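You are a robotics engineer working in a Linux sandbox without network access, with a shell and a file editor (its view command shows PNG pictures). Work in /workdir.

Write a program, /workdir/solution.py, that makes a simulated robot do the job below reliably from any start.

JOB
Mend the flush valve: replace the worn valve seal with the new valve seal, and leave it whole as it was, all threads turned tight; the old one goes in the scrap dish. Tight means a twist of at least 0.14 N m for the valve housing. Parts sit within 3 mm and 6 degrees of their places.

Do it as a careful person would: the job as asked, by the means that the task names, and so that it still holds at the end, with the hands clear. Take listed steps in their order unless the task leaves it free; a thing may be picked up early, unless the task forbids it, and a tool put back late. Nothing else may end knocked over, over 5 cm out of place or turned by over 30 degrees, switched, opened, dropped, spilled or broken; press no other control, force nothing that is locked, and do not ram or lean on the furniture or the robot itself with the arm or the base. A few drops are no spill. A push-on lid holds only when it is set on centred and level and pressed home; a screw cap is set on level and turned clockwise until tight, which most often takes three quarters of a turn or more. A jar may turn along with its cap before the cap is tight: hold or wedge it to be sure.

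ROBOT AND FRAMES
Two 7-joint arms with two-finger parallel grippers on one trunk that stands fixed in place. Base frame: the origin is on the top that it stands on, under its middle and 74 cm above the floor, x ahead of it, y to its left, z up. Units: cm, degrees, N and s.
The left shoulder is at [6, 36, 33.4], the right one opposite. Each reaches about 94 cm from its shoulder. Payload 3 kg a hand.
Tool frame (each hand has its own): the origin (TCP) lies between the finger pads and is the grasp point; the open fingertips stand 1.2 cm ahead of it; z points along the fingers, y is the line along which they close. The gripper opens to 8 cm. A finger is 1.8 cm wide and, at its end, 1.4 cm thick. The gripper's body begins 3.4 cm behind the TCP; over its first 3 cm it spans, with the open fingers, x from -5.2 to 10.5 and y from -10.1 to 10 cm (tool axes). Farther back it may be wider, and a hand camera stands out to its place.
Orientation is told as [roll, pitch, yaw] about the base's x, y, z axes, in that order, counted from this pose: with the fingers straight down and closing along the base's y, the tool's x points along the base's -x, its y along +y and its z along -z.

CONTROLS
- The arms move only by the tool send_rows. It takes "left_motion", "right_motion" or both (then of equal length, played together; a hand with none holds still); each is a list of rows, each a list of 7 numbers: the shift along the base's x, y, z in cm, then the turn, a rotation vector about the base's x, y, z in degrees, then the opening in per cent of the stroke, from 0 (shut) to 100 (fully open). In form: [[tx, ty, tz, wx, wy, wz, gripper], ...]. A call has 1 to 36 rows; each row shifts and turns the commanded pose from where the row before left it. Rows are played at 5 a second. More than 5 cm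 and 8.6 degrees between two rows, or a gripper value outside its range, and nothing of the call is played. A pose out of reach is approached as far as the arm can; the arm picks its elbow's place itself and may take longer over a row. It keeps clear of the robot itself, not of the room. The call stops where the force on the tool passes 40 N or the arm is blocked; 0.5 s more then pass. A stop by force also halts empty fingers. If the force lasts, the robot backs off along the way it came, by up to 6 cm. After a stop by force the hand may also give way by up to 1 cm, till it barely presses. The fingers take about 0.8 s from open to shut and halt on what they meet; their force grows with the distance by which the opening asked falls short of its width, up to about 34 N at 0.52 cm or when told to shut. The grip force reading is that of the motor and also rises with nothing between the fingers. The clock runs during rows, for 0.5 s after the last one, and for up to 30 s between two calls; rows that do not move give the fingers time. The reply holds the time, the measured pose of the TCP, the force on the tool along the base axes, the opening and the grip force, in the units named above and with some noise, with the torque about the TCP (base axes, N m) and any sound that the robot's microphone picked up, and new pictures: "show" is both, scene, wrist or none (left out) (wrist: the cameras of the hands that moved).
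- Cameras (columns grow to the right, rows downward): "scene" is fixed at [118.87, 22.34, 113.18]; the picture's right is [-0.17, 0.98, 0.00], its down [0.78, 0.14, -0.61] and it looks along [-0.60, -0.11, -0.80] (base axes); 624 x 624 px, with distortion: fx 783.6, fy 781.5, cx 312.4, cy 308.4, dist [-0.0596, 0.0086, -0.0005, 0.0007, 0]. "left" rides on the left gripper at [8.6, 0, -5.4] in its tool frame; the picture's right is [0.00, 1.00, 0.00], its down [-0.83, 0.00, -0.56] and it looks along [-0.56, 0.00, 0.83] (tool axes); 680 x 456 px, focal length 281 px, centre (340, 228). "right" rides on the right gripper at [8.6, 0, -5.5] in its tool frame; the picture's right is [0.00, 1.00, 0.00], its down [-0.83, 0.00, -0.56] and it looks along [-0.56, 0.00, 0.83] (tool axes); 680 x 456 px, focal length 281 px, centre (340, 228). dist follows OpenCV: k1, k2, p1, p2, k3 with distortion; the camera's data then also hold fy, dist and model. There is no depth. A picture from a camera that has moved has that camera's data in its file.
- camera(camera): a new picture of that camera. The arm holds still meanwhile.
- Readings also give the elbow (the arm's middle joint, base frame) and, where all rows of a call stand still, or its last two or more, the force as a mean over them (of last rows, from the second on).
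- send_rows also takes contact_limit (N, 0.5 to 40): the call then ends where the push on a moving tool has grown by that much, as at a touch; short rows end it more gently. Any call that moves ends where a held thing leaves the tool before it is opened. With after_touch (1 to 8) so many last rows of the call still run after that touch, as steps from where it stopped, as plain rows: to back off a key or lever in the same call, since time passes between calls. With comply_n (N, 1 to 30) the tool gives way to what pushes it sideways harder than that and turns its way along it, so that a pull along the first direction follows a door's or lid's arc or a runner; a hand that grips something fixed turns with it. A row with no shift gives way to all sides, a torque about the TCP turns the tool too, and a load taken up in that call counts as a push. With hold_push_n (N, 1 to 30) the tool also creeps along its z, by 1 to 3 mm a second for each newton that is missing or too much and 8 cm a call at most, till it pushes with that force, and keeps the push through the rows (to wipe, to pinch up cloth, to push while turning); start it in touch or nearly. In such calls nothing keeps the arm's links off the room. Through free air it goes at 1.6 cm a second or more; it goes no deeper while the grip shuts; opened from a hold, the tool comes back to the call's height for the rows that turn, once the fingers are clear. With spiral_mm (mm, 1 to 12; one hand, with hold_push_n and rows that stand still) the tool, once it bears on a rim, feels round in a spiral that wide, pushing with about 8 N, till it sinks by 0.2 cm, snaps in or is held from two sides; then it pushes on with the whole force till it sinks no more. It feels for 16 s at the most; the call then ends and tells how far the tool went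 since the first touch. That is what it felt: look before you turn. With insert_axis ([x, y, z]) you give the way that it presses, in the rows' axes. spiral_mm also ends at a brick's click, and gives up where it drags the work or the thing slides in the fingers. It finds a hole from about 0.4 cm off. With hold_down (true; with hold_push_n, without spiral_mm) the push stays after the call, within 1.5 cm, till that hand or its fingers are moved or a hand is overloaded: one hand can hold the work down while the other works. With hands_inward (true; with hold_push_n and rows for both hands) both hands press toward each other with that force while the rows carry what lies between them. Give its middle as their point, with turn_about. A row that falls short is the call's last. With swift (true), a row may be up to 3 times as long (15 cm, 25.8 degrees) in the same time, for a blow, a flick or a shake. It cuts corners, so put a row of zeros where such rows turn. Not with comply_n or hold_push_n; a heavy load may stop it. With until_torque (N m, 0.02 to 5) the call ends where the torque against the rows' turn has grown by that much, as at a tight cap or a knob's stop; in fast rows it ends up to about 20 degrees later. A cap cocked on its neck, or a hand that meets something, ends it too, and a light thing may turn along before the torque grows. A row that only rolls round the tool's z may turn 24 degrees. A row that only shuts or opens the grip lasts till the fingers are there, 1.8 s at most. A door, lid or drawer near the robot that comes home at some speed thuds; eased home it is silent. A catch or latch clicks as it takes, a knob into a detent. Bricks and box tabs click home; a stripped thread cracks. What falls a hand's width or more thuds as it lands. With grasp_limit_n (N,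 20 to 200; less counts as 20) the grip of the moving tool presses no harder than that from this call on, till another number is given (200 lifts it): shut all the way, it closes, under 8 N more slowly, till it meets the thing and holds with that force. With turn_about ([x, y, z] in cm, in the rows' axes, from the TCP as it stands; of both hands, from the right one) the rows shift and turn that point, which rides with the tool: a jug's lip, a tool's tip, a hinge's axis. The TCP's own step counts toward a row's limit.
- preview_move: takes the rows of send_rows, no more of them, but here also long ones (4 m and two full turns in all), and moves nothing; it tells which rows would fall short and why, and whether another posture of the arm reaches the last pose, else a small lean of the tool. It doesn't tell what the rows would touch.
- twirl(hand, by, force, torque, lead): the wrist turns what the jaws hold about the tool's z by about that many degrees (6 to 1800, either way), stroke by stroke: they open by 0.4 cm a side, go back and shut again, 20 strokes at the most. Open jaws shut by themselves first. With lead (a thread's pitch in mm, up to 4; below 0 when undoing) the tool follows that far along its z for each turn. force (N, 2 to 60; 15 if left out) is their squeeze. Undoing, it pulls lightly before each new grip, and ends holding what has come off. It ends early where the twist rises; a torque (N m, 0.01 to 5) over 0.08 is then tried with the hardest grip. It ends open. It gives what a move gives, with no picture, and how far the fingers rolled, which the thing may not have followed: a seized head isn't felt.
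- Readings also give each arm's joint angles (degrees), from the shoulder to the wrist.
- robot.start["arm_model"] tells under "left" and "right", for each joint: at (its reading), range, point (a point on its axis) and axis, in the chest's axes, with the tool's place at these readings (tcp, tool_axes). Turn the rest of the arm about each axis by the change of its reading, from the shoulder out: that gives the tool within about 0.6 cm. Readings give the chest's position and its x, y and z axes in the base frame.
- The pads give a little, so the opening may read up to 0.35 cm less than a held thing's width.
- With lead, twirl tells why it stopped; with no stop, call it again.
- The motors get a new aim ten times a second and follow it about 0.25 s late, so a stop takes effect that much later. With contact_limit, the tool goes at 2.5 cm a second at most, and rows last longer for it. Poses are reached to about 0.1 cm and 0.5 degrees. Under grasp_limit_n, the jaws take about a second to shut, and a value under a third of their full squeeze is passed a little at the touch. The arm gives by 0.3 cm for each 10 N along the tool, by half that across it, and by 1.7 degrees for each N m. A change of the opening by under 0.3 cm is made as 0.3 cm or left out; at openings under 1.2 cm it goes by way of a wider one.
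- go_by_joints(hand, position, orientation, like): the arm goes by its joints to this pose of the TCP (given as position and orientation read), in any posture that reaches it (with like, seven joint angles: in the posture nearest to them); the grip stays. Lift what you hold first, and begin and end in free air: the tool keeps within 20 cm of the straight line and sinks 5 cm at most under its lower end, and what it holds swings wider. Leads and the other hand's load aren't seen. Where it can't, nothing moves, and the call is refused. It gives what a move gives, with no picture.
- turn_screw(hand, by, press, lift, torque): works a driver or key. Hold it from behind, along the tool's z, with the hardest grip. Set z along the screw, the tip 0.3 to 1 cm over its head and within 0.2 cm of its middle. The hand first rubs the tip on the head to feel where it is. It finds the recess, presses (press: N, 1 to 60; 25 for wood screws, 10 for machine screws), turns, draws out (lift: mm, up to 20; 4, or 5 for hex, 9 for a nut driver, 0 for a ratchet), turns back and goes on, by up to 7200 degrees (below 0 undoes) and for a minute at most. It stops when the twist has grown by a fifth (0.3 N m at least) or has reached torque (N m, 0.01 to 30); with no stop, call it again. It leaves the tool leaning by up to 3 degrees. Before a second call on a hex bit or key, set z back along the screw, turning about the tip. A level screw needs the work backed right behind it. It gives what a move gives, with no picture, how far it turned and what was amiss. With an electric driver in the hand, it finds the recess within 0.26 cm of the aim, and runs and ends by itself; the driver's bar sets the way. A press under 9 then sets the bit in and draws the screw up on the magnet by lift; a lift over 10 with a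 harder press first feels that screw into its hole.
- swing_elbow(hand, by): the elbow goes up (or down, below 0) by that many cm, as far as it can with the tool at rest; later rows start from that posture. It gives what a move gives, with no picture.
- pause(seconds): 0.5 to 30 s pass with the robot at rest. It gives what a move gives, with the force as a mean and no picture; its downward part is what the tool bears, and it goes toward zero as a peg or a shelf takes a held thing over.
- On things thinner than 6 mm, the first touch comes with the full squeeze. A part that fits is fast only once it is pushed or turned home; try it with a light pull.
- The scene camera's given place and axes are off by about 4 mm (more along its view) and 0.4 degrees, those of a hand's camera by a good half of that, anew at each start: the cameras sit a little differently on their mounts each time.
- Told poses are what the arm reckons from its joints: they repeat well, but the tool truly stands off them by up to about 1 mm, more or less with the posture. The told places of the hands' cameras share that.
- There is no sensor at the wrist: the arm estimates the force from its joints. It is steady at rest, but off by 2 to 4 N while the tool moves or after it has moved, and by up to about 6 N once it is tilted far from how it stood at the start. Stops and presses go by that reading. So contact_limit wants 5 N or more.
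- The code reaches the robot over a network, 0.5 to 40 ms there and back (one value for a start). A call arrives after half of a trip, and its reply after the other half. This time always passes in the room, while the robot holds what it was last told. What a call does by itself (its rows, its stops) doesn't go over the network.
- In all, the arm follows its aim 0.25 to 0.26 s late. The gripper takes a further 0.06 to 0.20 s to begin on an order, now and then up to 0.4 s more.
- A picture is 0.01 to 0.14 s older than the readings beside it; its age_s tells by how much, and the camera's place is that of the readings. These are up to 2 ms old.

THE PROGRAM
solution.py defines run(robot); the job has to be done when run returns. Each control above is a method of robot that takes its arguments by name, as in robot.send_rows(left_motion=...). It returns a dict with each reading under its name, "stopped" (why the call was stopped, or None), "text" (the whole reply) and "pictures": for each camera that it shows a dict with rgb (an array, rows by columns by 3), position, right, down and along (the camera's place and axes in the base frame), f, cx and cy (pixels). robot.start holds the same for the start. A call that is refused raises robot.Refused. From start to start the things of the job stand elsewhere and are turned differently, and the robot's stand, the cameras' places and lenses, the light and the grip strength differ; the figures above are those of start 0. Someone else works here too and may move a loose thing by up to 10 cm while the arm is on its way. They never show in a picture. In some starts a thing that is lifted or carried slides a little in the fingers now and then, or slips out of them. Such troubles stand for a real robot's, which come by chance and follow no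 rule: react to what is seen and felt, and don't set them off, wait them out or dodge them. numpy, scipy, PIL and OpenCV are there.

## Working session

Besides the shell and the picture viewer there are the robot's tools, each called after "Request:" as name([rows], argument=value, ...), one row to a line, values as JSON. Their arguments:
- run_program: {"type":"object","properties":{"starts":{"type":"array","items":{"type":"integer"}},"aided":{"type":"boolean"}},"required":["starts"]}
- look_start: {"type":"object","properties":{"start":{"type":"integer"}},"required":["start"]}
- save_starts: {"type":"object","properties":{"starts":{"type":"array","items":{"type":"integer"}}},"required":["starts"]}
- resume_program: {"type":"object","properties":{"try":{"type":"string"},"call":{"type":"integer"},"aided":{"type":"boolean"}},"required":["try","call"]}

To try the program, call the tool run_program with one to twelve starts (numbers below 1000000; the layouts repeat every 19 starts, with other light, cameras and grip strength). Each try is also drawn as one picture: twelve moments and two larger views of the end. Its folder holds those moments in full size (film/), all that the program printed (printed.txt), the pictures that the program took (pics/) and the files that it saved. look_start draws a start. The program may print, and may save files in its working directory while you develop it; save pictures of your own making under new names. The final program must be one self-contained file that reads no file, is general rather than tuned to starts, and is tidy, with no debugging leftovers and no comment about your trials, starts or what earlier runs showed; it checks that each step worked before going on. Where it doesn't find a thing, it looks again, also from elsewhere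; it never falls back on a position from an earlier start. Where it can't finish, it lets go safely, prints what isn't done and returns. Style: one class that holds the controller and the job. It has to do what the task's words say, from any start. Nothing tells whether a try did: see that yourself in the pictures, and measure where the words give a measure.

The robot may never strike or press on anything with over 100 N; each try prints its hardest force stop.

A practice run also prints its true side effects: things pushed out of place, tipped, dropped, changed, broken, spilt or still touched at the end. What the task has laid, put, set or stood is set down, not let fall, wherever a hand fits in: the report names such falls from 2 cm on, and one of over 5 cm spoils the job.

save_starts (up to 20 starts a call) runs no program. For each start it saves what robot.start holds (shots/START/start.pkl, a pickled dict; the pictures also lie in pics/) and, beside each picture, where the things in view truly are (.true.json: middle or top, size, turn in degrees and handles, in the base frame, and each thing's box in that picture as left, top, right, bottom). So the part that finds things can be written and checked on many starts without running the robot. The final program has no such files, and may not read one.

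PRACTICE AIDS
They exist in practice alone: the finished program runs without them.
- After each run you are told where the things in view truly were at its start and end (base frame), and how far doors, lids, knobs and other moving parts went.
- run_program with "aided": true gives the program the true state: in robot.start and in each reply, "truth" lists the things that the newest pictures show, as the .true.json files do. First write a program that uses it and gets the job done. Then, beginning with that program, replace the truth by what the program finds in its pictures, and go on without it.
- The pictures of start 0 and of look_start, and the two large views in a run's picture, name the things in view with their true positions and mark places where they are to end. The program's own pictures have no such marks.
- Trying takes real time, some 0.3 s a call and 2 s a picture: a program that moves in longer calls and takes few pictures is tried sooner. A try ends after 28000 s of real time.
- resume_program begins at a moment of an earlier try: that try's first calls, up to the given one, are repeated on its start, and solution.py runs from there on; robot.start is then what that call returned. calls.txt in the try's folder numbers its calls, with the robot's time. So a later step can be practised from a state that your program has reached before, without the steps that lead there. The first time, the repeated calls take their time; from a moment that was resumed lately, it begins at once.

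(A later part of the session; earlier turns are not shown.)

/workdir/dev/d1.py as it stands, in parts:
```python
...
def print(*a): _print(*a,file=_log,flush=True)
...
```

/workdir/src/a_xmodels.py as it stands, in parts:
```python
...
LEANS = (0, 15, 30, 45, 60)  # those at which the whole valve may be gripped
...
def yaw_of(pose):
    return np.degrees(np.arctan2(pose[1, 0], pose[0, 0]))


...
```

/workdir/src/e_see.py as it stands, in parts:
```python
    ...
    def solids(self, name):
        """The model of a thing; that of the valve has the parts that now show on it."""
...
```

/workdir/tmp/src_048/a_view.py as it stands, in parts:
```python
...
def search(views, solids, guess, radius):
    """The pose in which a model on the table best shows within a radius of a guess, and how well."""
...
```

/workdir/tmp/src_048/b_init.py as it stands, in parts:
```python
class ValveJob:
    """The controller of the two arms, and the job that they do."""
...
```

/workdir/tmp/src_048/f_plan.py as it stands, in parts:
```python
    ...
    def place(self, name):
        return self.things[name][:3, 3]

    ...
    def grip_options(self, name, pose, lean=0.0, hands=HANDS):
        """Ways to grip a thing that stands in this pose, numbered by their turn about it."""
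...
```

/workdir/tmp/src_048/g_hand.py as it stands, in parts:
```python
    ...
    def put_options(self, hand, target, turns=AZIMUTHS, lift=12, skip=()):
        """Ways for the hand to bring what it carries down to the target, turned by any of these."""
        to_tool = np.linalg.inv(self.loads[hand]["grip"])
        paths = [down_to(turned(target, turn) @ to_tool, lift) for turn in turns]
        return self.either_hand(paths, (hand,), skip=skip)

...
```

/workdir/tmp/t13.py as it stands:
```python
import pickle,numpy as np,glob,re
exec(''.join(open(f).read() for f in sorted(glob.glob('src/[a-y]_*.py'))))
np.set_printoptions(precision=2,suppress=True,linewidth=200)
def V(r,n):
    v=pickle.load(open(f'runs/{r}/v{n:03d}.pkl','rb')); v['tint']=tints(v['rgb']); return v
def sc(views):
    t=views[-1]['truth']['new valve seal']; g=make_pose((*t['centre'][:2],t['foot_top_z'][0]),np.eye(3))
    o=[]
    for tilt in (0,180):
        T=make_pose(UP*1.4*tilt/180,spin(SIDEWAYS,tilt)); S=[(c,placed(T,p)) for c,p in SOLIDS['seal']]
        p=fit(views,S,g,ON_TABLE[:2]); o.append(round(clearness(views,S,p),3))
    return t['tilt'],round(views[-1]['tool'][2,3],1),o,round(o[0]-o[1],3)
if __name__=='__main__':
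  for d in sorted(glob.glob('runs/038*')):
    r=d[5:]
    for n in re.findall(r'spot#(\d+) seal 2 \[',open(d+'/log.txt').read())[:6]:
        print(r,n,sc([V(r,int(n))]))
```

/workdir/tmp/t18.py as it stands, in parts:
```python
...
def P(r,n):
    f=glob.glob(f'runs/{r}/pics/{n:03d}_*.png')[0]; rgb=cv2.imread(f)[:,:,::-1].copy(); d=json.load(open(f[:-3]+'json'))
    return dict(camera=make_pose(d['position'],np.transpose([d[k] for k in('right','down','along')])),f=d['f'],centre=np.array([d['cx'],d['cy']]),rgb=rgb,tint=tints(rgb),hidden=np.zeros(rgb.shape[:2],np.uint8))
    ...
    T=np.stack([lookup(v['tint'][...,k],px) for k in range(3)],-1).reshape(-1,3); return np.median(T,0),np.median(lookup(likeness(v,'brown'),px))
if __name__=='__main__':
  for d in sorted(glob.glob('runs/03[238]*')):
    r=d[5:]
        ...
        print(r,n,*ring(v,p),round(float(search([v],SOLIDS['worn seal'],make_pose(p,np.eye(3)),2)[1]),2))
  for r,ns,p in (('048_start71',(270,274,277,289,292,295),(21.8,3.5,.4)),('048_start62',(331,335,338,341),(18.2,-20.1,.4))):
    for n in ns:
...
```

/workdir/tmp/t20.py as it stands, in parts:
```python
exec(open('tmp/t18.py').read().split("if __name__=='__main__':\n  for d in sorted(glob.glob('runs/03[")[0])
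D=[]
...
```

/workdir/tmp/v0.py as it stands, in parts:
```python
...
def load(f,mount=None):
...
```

```bash
cd /workdir && sed -n '38,75p;228,345p' runs/049_start65/log.txt | sed 's/stopped in row \([0-9]*\).*got/STOP\1/; s/, /,/g; s/  */ /g' | cut -c1-175
```

```text
 spot#50 valve 2 [52.9 9.02 0. ] 95.5 err [-0.1 0.12 0. ] yaw 95.0 tilt 0
 .51 79s r 9 p[58.94,-1.25,6.99] o[-0.9,89.9,-60.6] f[3.6,0.7,3.3] tz0.47 w8.0 
 .52 82s r 10 p[58.93,-1.27,18.95] o[4.6,89.9,-55.1] f[2.9,0.1,2.9] tz0.34 w8.0 
 .53 88s r 30 p[25.03,-66.02,45.96] o[0.1,-0.3,-14.8] f[1.3,-1.4,1.8] tz0.03 w8.0 
 .55 94s l 13 p[51.04,-10.46,13.52] o[0.0,-0.5,-115.6] f[0.5,0.2,-0.5] tz0.18 w0.0 heard: thud stopped in row 13 (left hand): the held thing left the tool; the commanded pose 
Setback: the left hand has lost the button
 .56 95s l 2 p[51.04,-10.46,13.51] o[0.0,-0.5,-115.5] f[0.5,0.2,-0.5] tz0.17 w1.6 
 .57 97s l 5 p[51.01,-10.45,19.01] o[0.0,-0.5,-115.5] f[0.8,-0.1,0.7] tz0.05 w1.6 
 .58 100s l 12 p[50.99,-10.44,34.02] o[-0.2,34.0,-165.3] f[0.1,-0.1,-0.9] tz0.14 w1.6 
 spot#60 button 23 [ 51.15 -10.04 0. ] 0.0 err [0.15 0.16 0. ] yaw 55.0 tilt 0
 spot#60 button 23 [ 50.88 -10.05 0. ] 3.6 err [-0.12 0.15 0. ] yaw 55.0 tilt 0
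 spot#60 button 23 [ 51.15 -10.04 0. ] 3.6 err [0.15 0.16 0. ] yaw 55.0 tilt 0
 .61 103s l 11 p[51.25,-10.03,13.44] o[-0.2,0.1,-116.2] f[1.2,1.1,1.5] tz0.22 w1.6 
 spot#63 button 2 [50.94 -9.95 0. ] 3.6 err [-0.06 0.25 0. ] yaw 55.0 tilt 0
 .64 105s l 2 p[51.25,-10.03,13.44] o[-0.2,0.1,-116.2] f[1.2,1.0,1.5] tz0.22 w6.25 
 .65 107s l 6 p[50.89,-10.0,4.89] o[0.3,-0.2,-116.2] f[1.7,0.3,1.5] tz0.16 w6.25 
 spot#66 button 3 [50.95 -9.93 0. ] 3.6 err [-0.05 0.27 0. ] yaw 55.0 tilt 0
 spot#66 button 3 NOT FOUND (array([ 51. ,-10.2, 0. ]),55.0,0)
 spot#66 button 3 [50.95 -9.93 0. ] 3.6 err [-0.05 0.27 0. ] yaw 55.0 tilt 0
 .67 110s l 11 p[50.93,-9.97,19.02] o[0.3,-0.3,-116.2] f[2.8,-0.4,-1.6] tz0.15 w6.25 
STEP 2 unscrew the housing call 67 t 109.8
 .68 118s l 34 p[24.99,65.98,45.97] o[-0.1,0.1,-0.2] f[2.2,0.1,1.2] tz0.06 w6.25 
 .70 125s r 34 p[52.86,9.01,27.63] o[0.2,0.1,104.8] f[0.2,-0.3,0.9] tz-0.01 w8.0 
 spot#72 valve 2 [52.96 8.92 0. ] 95.2 err [-0.04 0.02 0. ] yaw 95.0 tilt 0
 .73 126s r 2 p[52.87,9.0,27.64] o[0.2,0.1,104.7] f[0.2,-0.3,0.9] tz-0.03 w8.0 
 .74 128s r 7 p[53.06,8.91,16.8] o[-0.4,-0.1,104.8] f[1.3,0.2,0.1] tz0.05 w8.0 
 spot#75 valve 2 [52.97 8.95 0. ] 95.1 err [-0.03 0.05 0. ] yaw 95.0 tilt 0
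 .76 129s r 3 p[52.93,9.03,15.82] o[0.2,0.1,105.2] f[1.7,-0.6,1.2] tz0.05 w8.0 
 .77 132s r 10 {'contact_limit': 8} p[52.96,8.96,11.99] o[0.2,0.1,105.3] f[1.2,-1.6,2.2] tz0.12 w8.0 
 .78 133s r 3 {'contact_limit': 7} p[52.98,8.89,11.43] o[-0.4,-0.1,104.7] f[1.4,0.5,1.9] tz0.06 w8.0 
 .79 134s r 2 p[52.99,8.89,11.44] o[-0.4,-0.1,104.7] f[1.3,0.3,1.8] tz0.06 w5.58 
 .80 136s r 7 p[53.06,9.0,11.43] o[-0.5,-0.4,104.8] f[-2.5,-4.2,22.5] tz0.09 w5.58 
 .81 137s r 3 p[53.09,9.04,11.42] o[-0.5,-0.5,104.9] f[-3.2,-4.9,26.1] tz0.14 w5.58 
 .82 140s r 8 {'until_torque': 0.7} p[53.07,9.07,11.14] o[-0.1,-0.2,144.7] f[-0.7,-1.6,20.4] tz0.0 w5.49 
 .83 142s r 6 p[52.97,8.98,11.16] o[-0.2,-0.2,144.7] f[2.6,0.2,4.1] tz0.06 w5.49 
 .84 143s r 2 p[52.97,8.97,11.16] o[-0.1,-0.2,144.7] f[1.4,-0.6,0.4] tz0.05 w8.0 
 spot#85 valve 2 [52.88 8.94 0. ] 95.0 err [-0.12 -0.06 0. ] yaw 95.0 tilt 0
 stroke 40 24 along -0.1 screwed 680 housing (array([53. , 9. , 2.2]),130.0,0)
 .234 389s l 9 p[62.34,27.05,12.89] o[-0.2,45.2,55.3] f[2.9,-1.9,-0.7] tz-0.11 w4.46 
 check#236 worn seal [62.25 26.89 12.12] up [-0. 0.] err [-0.05 -0.01 0.22] yaw 117 117.0 tilt 2
 spot#236 dish 2 [62.51 26.66 0. ] 57.4 err [ 0.01 -0.14 0. ] yaw 57.0 tilt 0
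 check#237 worn seal [62.25 26.89 12.12] up [-0. 0.] err [-0.05 -0.01 0.12] yaw 117 117.0 tilt 2
 .238 391s l 6 p[63.29,27.66,4.18] o[0.1,44.9,55.5] f[2.9,-0.5,1.2] tz-0.04 w4.46 
 .239 392s l 5 {'contact_limit': 8} p[63.18,27.65,2.2] o[0.1,44.9,55.5] f[1.4,-1.4,0.4] tz0.09 w4.46 
 .240 394s l 20 {'contact_limit': 5} p[63.19,27.65,1.78] o[0.2,44.9,55.5] f[3.0,-1.4,0.9] tz-0.02 w4.46 STOP5
 .241 395s l 2 p[63.2,27.65,1.78] o[0.2,44.9,55.5] f[3.8,-1.1,0.3] tz-0.04 w6.04 
 .242 397s l 7 p[63.13,27.68,13.77] o[-0.2,45.2,55.3] f[1.9,-1.2,0.5] tz-0.25 w6.04 
 spot#243 worn seal 2 [63.23 27.33 0.4 ] 117.1 err [ 0.03 -0.17 0. ] yaw 118.0 tilt 0
STEP 6 put the new seal on call 243 t 397.2
 .244 404s l 26 p[23.53,-15.08,13.67] o[-0.1,0.1,-59.9] f[2.4,0.2,0.3] tz0.3 w6.04 
 spot#246 seal 2 [ 23.44 -14.76 0.4 ] 0.0 err [-0.16 0.14 0. ] yaw 40.0 tilt 0
 .247 404s l 2 p[23.54,-15.08,13.69] o[-0.1,0.1,-59.8] f[2.4,0.2,0.4] tz0.3 w6.04 
 .248 406s l 6 p[23.43,-14.85,4.91] o[0.0,-0.2,-60.1] f[2.4,-0.1,1.2] tz0.17 w6.04 
 spot#249 seal 2 [ 23.43 -14.75 0.4 ] 0.0 err [-0.17 0.15 0. ] yaw 40.0 tilt 0
 .250 408s l 3 p[23.45,-14.68,3.9] o[0.0,-0.1,-60.1] f[1.5,-0.3,0.5] tz0.24 w6.04 
 .251 409s l 5 {'contact_limit': 8} p[23.43,-14.78,2.39] o[0.0,-0.1,-60.1] f[1.3,0.1,-0.6] tz0.18 w6.04 
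 .252 410s l 4 {'contact_limit': 7} p[23.42,-14.76,1.86] o[0.4,0.2,-59.6] f[2.2,-1.1,1.5] tz0.08 w6.04 
 .253 412s l 2 p[23.41,-14.77,1.86] o[0.4,0.2,-59.6] f[2.2,-1.1,1.6] tz0.07 w3.74 
 learn#254 seal [ 23.26 -14.61 0.4 ] up [-0. -0.] err [-0.24 0.19 -0. ] yaw 0 48.0 tilt 0
 .255 412s l 7 p[23.41,-14.76,1.93] o[0.2,0.2,-59.6] f[1.2,-0.8,0.6] tz0.11 w3.15 stopped in row 2 (left hand): the force on the tool passed its limit at 40 N (the readings ar
Setback: the left hand was stopped on its way: stopped in row 2 (left hand): the force on the tool passed its limit at 40 N (the readings are from after the stop); the command
 .256 416s l 14 p[23.4,-14.72,20.5] o[0.2,0.3,-59.5] f[1.4,0.6,-1.1] tz0.15 w3.06 
 .257 421s l 9 p[42.18,-21.03,13.42] o[0.4,0.2,-29.7] f[1.2,-1.0,0.4] tz0.18 w3.06 
 check#259 seal [ 41.97 -20.97 11.96] up [ 0. -0.] err [-0.23 0.03 0.06] yaw 30 78.0 tilt 0
 .260 423s l 6 p[42.21,-21.11,4.52] o[0.4,0.1,-29.7] f[2.7,0.3,1.7] tz0.2 w3.06 
 .261 424s l 5 {'contact_limit': 8} p[42.22,-21.12,2.43] o[0.4,0.1,-29.7] f[2.0,0.5,0.5] tz0.18 w3.06 
 .262 427s l 20 {'contact_limit': 5} p[42.25,-21.13,1.48] o[0.4,0.2,-29.8] f[2.1,1.0,1.1] tz0.25 w3.06 STOP10
 .263 428s l 2 p[42.25,-21.13,1.47] o[0.4,0.2,-29.8] f[2.5,0.8,0.8] tz0.25 w5.56 
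 .264 430s l 7 p[42.2,-21.07,13.51] o[0.4,0.2,-29.7] f[0.7,0.0,-0.2] tz0.01 w5.56 
 spot#265 seal 2 [ 42.09 -21.07 0. ] 29.8 err [-0.21 0.13 0. ] yaw 78.0 tilt 0
 .266 432s l 6 p[42.11,-21.06,13.35] o[0.0,-0.2,-45.4] f[0.3,-2.5,1.1] tz0.08 w5.56 
 spot#268 seal 2 [ 42.1 -21.03 0. ] 29.8 err [-0.2 0.17 0. ] yaw 78.0 tilt 0
 .269 434s l 2 p[42.14,-21.05,13.37] o[0.3,0.0,-45.4] f[1.1,-0.8,-0.3] tz0.06 w6.17 
 .270 435s l 6 p[42.11,-21.05,4.38] o[0.3,0.2,-44.9] f[3.5,-2.5,0.8] tz0.3 w6.17 
 spot#271 seal 2 [ 42.05 -21.02 0. ] 29.8 err [-0.25 0.18 0. ] yaw 78.0 tilt 0
 .272 436s l 3 p[42.04,-21.03,3.4] o[-0.2,0.0,-45.4] f[2.9,-0.2,0.9] tz0.26 w6.17 
 .273 438s l 5 {'contact_limit': 8} p[42.04,-21.03,2.05] o[-0.2,0.0,-45.4] f[1.5,0.0,0.4] tz0.2 w6.17 
 .274 439s l 4 {'contact_limit': 7} p[42.09,-21.04,1.4] o[0.3,0.3,-44.9] f[1.1,-1.2,1.6] tz0.1 w6.17 
 .275 441s l 2 p[42.08,-21.04,1.39] o[0.2,0.3,-44.9] f[1.0,-1.3,1.6] tz0.1 w3.7 
 learn#276 seal [ 42.28 -21.32 0. ] up [-0. 0.] err [-0.32 0.18 0. ] yaw 30 63.0 tilt 0
 .277 442s l 2 p[42.09,-21.04,1.39] o[0.3,0.3,-44.9] f[1.1,-1.2,1.6] tz0.1 w5.61 
 .278 443s l 3 p[42.28,-21.31,1.34] o[0.2,0.3,-44.9] f[2.6,-0.3,2.0] tz0.05 w5.61 
 .279 445s l 2 p[42.29,-21.31,1.35] o[0.2,0.3,-44.9] f[2.6,-0.5,2.0] tz0.06 w3.69 
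 learn#280 seal [ 42.24 -21.34 0. ] up [-0. 0.] err [-0.26 0.16 0. ] yaw 30 63.0 tilt 0
 .281 447s l 7 p[42.3,-21.29,13.36] o[0.2,0.1,-44.9] f[2.2,-1.2,-0.3] tz0.08 w3.69 
 POSTURE left [ 30.7 41.1 31.7 95.6 -26.7 51.1 28.3] -> [101. 34. -75. 125. 42. 53. -17.]
 .282 450s l 10 p[42.25,-21.29,45.85] o[0.2,0.1,-44.9] f[2.1,-0.4,-0.7] tz0.22 w3.69 
 .283 452s l 0 {'like': [61,28,-9,77,-3,90,12]} p[46.06,-14.42,33.46] o[10.7,12.8,-39.6] f[0.8,-0.9,-1.1] tz0.17 w3.1 
 .284 454s l 0 {'like': [90,27,-57,89,11,89,3]} p[51.05,-3.41,36.37] o[12.7,11.6,-28.4] f[2.8,-1.7,1.5] tz0.18 w3.1 
 .285 456s l 0 {'like': [119,26,-105,100,25,87,-7]} p[52.84,8.86,47.43] o[0.3,0.4,-18.4] f[1.5,-0.4,0.4] tz-0.02 w3.1 
 .286 459s l 9 p[52.96,8.92,19.39] o[0.1,0.1,-18.1] f[1.0,-1.4,-0.1] tz0.17 w3.1 
 -> [101. 33.3 -73.9 125.4 41.5 52.6 -16.3] True
 check#288 seal [53.02 8.82 17.67] up [-0. 0.] err [-0.18 -0.08 0.17] yaw 57 90.0 tilt 1
 spot#288 valve 2 [52.88 8.88 0. ] 93.9 err [-0.02 -0.02 0. ] yaw 94.0 tilt 0
Setback: the seal has slid in the fingers
 .289 466s l 19 p[42.1,-21.07,13.78] o[0.2,0.4,-134.5] f[2.5,-0.3,1.3] tz0.1 w3.08 
 check#291 seal [ 41.96 -20.98 11.63] up [-0. -0.] err [0.06 0.32 0.23] yaw -60 -26.0 tilt 2
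 .292 468s l 6 p[42.19,-20.98,5.07] o[0.2,0.4,-134.4] f[-0.7,1.7,2.0] tz0.13 w3.08 
 .293 469s l 5 {'contact_limit': 8} p[42.13,-21.11,3.22] o[0.2,0.4,-134.4] f[2.1,-1.6,1.4] tz0.22 w3.08 
 .294 471s l 20 {'contact_limit': 5} p[42.17,-21.12,2.31] o[0.1,0.4,-134.4] f[2.2,-0.4,0.5] tz0.16 w3.08 STOP8
 .295 472s l 2 p[42.17,-21.12,2.3] o[0.1,0.4,-134.4] f[2.0,-0.6,0.3] tz0.15 w5.56 
 .296 474s l 7 p[42.14,-21.2,14.31] o[0.2,0.5,-134.4] f[3.1,0.6,-0.6] tz0.06 w5.56 
 spot#297 seal 2 [ 42.07 -21.12 0. ] -59.7 err [0.07 0.28 0. ] yaw -26.0 tilt 0
 .298 483s l 36 p[31.46,64.47,44.47] o[0.0,0.1,-162.7] f[2.7,-1.1,0.6] tz0.07 w5.56 
 .299 484s l 5 p[24.93,66.11,46.16] o[-0.1,0.1,-165.0] f[3.2,-1.7,1.5] tz0.07 w5.56 
 .301 489s r 19 p[42.06,-21.09,13.36] o[-0.1,-0.2,45.1] f[1.3,-1.8,1.2] tz-0.05 w2.34 
 spot#303 seal 2 [ 41.93 -21.42 0. ] -59.7 err [-0.07 -0.02 0. ] yaw -26.0 tilt 0
 .304 490s r 2 p[42.06,-21.1,13.36] o[-0.1,-0.2,45.1] f[1.3,-1.9,1.3] tz-0.04 w6.24 
 .305 492s r 6 p[41.9,-21.4,4.38] o[0.1,0.1,45.6] f[3.3,-1.6,-0.8] tz0.07 w6.24 
 spot#306 seal 2 [ 41.96 -21.42 0. ] -59.7 err [-0.04 -0.02 0. ] yaw -26.0 tilt 0
 .307 493s r 3 p[41.99,-21.46,3.4] o[0.1,0.1,45.1] f[2.5,-0.4,-0.6] tz0.02 w6.24 
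 .308 495s r 5 {'contact_limit': 8} p[41.91,-21.44,2.0] o[0.1,0.1,45.1] f[1.7,-2.4,0.9] tz0.07 w6.24 
 .309 496s r 4 {'contact_limit': 7} p[41.91,-21.42,1.33] o[-0.1,-0.1,45.5] f[2.5,-1.9,1.5] tz0.06 w6.24 
 .310 498s r 2 p[41.95,-21.43,1.33] o[-0.1,-0.1,45.5] f[2.3,-1.5,0.1] tz0.11 w3.7 
 learn#311 seal [ 42. -21.44 0. ] up [0. 0.] err [ 0. -0.04 0. ] yaw -60 -27.0 tilt 0
 .312 500s r 7 p[41.95,-21.47,13.39] o[-0.1,-0.1,45.5] f[2.5,-0.7,0.1] tz-0.06 w3.7 
 .313 503s r 13 p[52.88,8.89,19.23] o[-0.2,-0.2,108.9] f[0.2,1.2,0.3] tz0.03 w3.12 
 check#315 seal [52.86 8.85 17.49] up [-0. -0.] err [-0.04 -0.15 0.09] yaw 4 36.0 tilt 1
 spot#315 valve 2 [52.86 8.86 0. ] 93.9 err [-0.04 -0.04 0. ] yaw 94.0 tilt 0
Setback: the seal has slid in the fingers
 .316 508s r 12 p[40.45,-2.95,13.73] o[-0.2,0.0,135.4] f[2.0,-1.1,0.6] tz0.14 w3.12 
 check#318 seal [40.39 -2.96 11.95] up [-0. -0.] err [-0.01 -0.06 0.05] yaw 30 63.0 tilt 1
 .319 510s r 6 p[40.56,-3.0,4.77] o[-0.1,-0.1,135.4] f[0.9,-0.8,0.7] tz-0.04 w3.09 
 .320 511s r 5 {'contact_limit': 8} p[40.54,-2.99,2.79] o[-0.1,-0.1,135.4] f[2.9,-2.5,0.6] tz0.02 w3.1 
 .321 513s r 20 {'contact_limit': 5} p[40.56,-3.0,2.32] o[-0.1,-0.1,135.4] f[2.3,-2.1,1.3] tz0.1 w3.1 STOP5
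 .322 514s r 2 p[40.56,-3.0,2.32] o[-0.1,-0.1,135.4] f[2.4,-2.0,1.2] tz0.07 w5.59 
 .323 516s r 7 p[40.54,-3.02,14.3] o[-0.1,-0.1,135.4] f[1.4,-0.2,1.7] tz0.02 w5.59 
 spot#324 seal 2 [40.52 -3.02 0. ] 30.2 err [-0.08 -0.12 0. ] yaw 63.0 tilt 0
 .325 518s r 6 p[40.55,-3.0,13.36] o[0.0,-0.1,120.2] f[0.6,-1.1,0.9] tz0.13 w5.59 
 spot#327 seal 2 [40.51 -2.98 0. ] 30.2 err [-0.09 -0.08 0. ] yaw 63.0 tilt 0
 .328 520s r 2 p[40.54,-3.0,13.35] o[0.0,-0.1,120.3] f[0.6,-1.1,0.9] tz0.14 w6.19 
 .329 521s r 6 p[40.54,-3.04,4.45] o[0.0,-0.1,120.3] f[1.3,0.4,2.5] tz-0.02 w6.19 
 spot#330 seal 2 [40.51 -2.99 0. ] 30.2 err [-0.09 -0.09 0. ] yaw 63.0 tilt 0
 .331 522s r 3 p[40.45,-2.94,3.45] o[0.0,-0.1,120.3] f[1.0,-0.6,0.8] tz0.09 w6.19 
 .332 524s r 5 {'contact_limit': 8} p[40.61,-2.97,1.95] o[0.0,-0.1,120.3] f[1.3,-1.0,2.0] tz0.08 w6.19 
 .333 525s r 3 {'contact_limit': 7} p[40.48,-3.02,1.39] o[0.3,0.3,120.3] f[2.3,0.3,3.0] tz0.05 w6.19 
 .334 527s r 2 p[40.52,-3.04,1.41] o[0.3,0.3,119.9] f[2.5,0.0,3.0] tz0.01 w3.87 
 learn#335 seal [40.46 -2.99 0. ] up [-0. -0.] err [-0.04 0.01 0. ] yaw 30 63.0 tilt 0
 .336 529s r 7 p[40.44,-3.07,13.39] o[0.1,0.3,119.8] f[1.0,-2.5,0.8] tz0.0 w3.87 
 .337 532s r 12 p[52.96,8.84,19.43] o[0.1,0.2,108.6] f[1.2,-1.6,0.7] tz-0.03 w3.87 
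 check#339 seal [52.92 8.91 17.99] up [-0. -0.] err [-0.08 0.01 -0.01] yaw 19 52.0 tilt 0
 spot#339 valve 2 [52.89 8.84 0. ] 93.9 err [-0.01 -0.06 0. ] yaw 94.0 tilt 0
 .340 534s r 7 p[52.17,8.52,16.54] o[0.4,0.6,108.6] f[1.4,-1.9,0.7] tz0.12 w3.87 
 .341 535s r 3 p[52.17,8.57,16.03] o[0.5,0.2,108.6] f[-0.7,-1.8,1.7] tz0.07 w3.87 
 .342 536s r 2 p[52.2,8.48,15.7] o[0.5,0.2,108.6] f[0.4,-2.4,1.0] tz0.07 w3.87 
 .343 538s r 9 {'contact_limit': 6} p[52.23,8.51,15.2] o[0.3,0.2,108.6] f[0.7,-1.4,0.4] tz-0.03 w3.87 STOP8
 .344 539s r 3 p[52.24,8.51,15.2] o[0.3,0.2,108.6] f[0.8,-1.4,0.1] tz-0.04 w3.87 
 .345 540s r 2 p[52.21,8.51,16.14] o[0.2,0.2,108.6] f[1.4,-0.4,-0.7] tz0.04 w3.85 
 check#346 seal [52.18 8.55 14.71] up [-0. -0.] err [-0.02 -0.05 0.01] yaw 19 52.0 tilt 0
 spot#346 valve 2 [52.94 8.93 0. ] 93.9 err [-0.06 0.03 0. ] yaw 94.0 tilt 0
 .347 542s r 3 p[52.91,8.87,16.67] o[0.3,0.2,108.6] f[0.5,-2.2,0.4] tz0.09 w3.85 
 .348 543s r 3 p[53.02,8.86,16.02] o[0.2,0.2,108.6] f[1.5,-2.1,1.4] tz-0.03 w3.85 
 .349 544s r 2 p[52.99,8.94,15.68] o[0.5,0.6,108.6] f[1.1,-2.3,0.7] tz0.02 w3.85 
 .350 546s r 9 {'contact_limit': 6} p[52.98,8.97,14.67] o[0.2,0.5,108.6] f[2.2,-2.0,5.3] tz0.04 w4.44 
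 .351 547s r 3 p[52.98,8.97,14.67] o[0.2,0.5,108.6] f[2.3,-2.0,5.3] tz0.04 w4.47 
 .352 548s r 2 p[52.94,8.93,14.67] o[0.4,0.6,108.6] f[2.4,-1.8,-1.7] tz0.04 w4.47 
```

```bash
cd /workdir && cat > tmp/t21.py <<'E'
exec(open('tmp/t18.py').read().split("if __name__=='__main__':\n  for d in sorted(glob.glob('runs/03[")[0])
import time
j=ValveJob.__new__(ValveJob); j.__dict__.update(pickle.load(open('runs/049_start62/full_11.pkl','rb')))
v=P('048_start62',679); p,s=search([v],j.solids('valve'),j.things['valve'],14); print(p[:3,3],yaw_of(p),s,'049:',j.place('valve'),yaw_of(j.things['valve']),'home',j.home[:3,3],yaw_of(j.home))
cam=v['camera']; print('cam az/lean',np.degrees(np.arctan2(cam[1,0],cam[0,0]))+90, np.degrees(np.arccos(-cam[2,2])))
print({k:t[:2,3] for k,t in j.things.items()})
for lean in LEANS:
    ends=j.grip_options('valve',j.home,lean)
    print(lean,[(o['hand'][0],int(o['number'])*15,round(float(o['margin']),1),round(float(o['merit']),1)) for o in ends])
    for o in ends:
        h=o['hand']; j.loads[h]=dict(name='valve',grip=np.linalg.inv(o['path'][-1])@j.home,upright=.93)
        th=j.things.pop('valve'); r=j.put_options(h,j.home,(0,)); r2=j.put_options(h,j.home,(-8,8,-16,16)); j.things['valve']=th; j.loads[h]=None
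        if not r: print('    no put',h,o['number']*15,len(r2))
E
python3 tmp/t21.py
```

```text
[ 35.77 -35.39   0.  ] 21.843084071014623 0.6535093 049: [ 35.82 -35.36   0.  ] -156.4979732373046 home [ 6.78 16.5   0.  ] 76.68096633115712
cam az/lean 215.6655491322298 4.211310634242217
{'tray': array([19.83, 40.43]), 'dish': array([ 18.02, -19.91]), 'valve': array([ 35.82, -35.36]), 'worn seal': array([ 18.36, -19.07])}
0 []
15 []
30 [('l', 15, 0.1, -0.7)]
45 [('l', 90, 0.0, -0.7)]
60 [('r', 90, 0.5, -0.1), ('l', 90, 0.7, 0.2)]
```

```bash
cd /workdir; ls; ls src tmp | head -100; wc -l src/*
```

```text
__pycache__
dev
pics
runs
shots
solution.py
src
start0
surv
tmp
src:
a_head.py
a_view.py
a_xmodels.py
b_init.py
c_kin.py
d_motion.py
e_see.py
f_plan.py
g_hand.py
h_job.py
i_run.py
z_run.py

tmp:
D.pkl
a.png
build.sh
cam.py
col.py
col2.py
col3.py
e1.py
e2.py
e3.py
e4.py
e5.py
ed.py
lay.py
leaf.png
m.png
m0.png
m1.png
m15.png
m2.png
m3.png
mont.py
o.png
out.sh
p5.py
pad.py
pad2.py
pad3.py
pad4.py
pads.pkl
plan1.py
plan2.py
plan3.py
plan4.py
prof.py
pv.py
s1.txt
s2.txt
sim.py
sims.sh
src_031
src_032
src_035
src_045
src_046
src_048
t.py
t1.py
t10.py
t11.py
t12.py
t13.py
t14.py
t15.py
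t16.py
t17.py
t18.py
t19.py
t2.py
t20.py
t21.py
t3.py
t4.py
t5.py
t6.py
t7.py
t8.py
t9.py
v0.py
v1.py
v2.py
v3.py
v4.py
v5.py
v6.py
v7.py
v8.py
vw.py
  186 src/a_head.py
  161 src/a_view.py
   81 src/a_xmodels.py
   43 src/b_init.py
  175 src/c_kin.py
  206 src/d_motion.py
  184 src/e_see.py
  100 src/f_plan.py
  189 src/g_hand.py
  462 src/h_job.py
   54 src/i_run.py
    4 src/z_run.py
 1845 total
```

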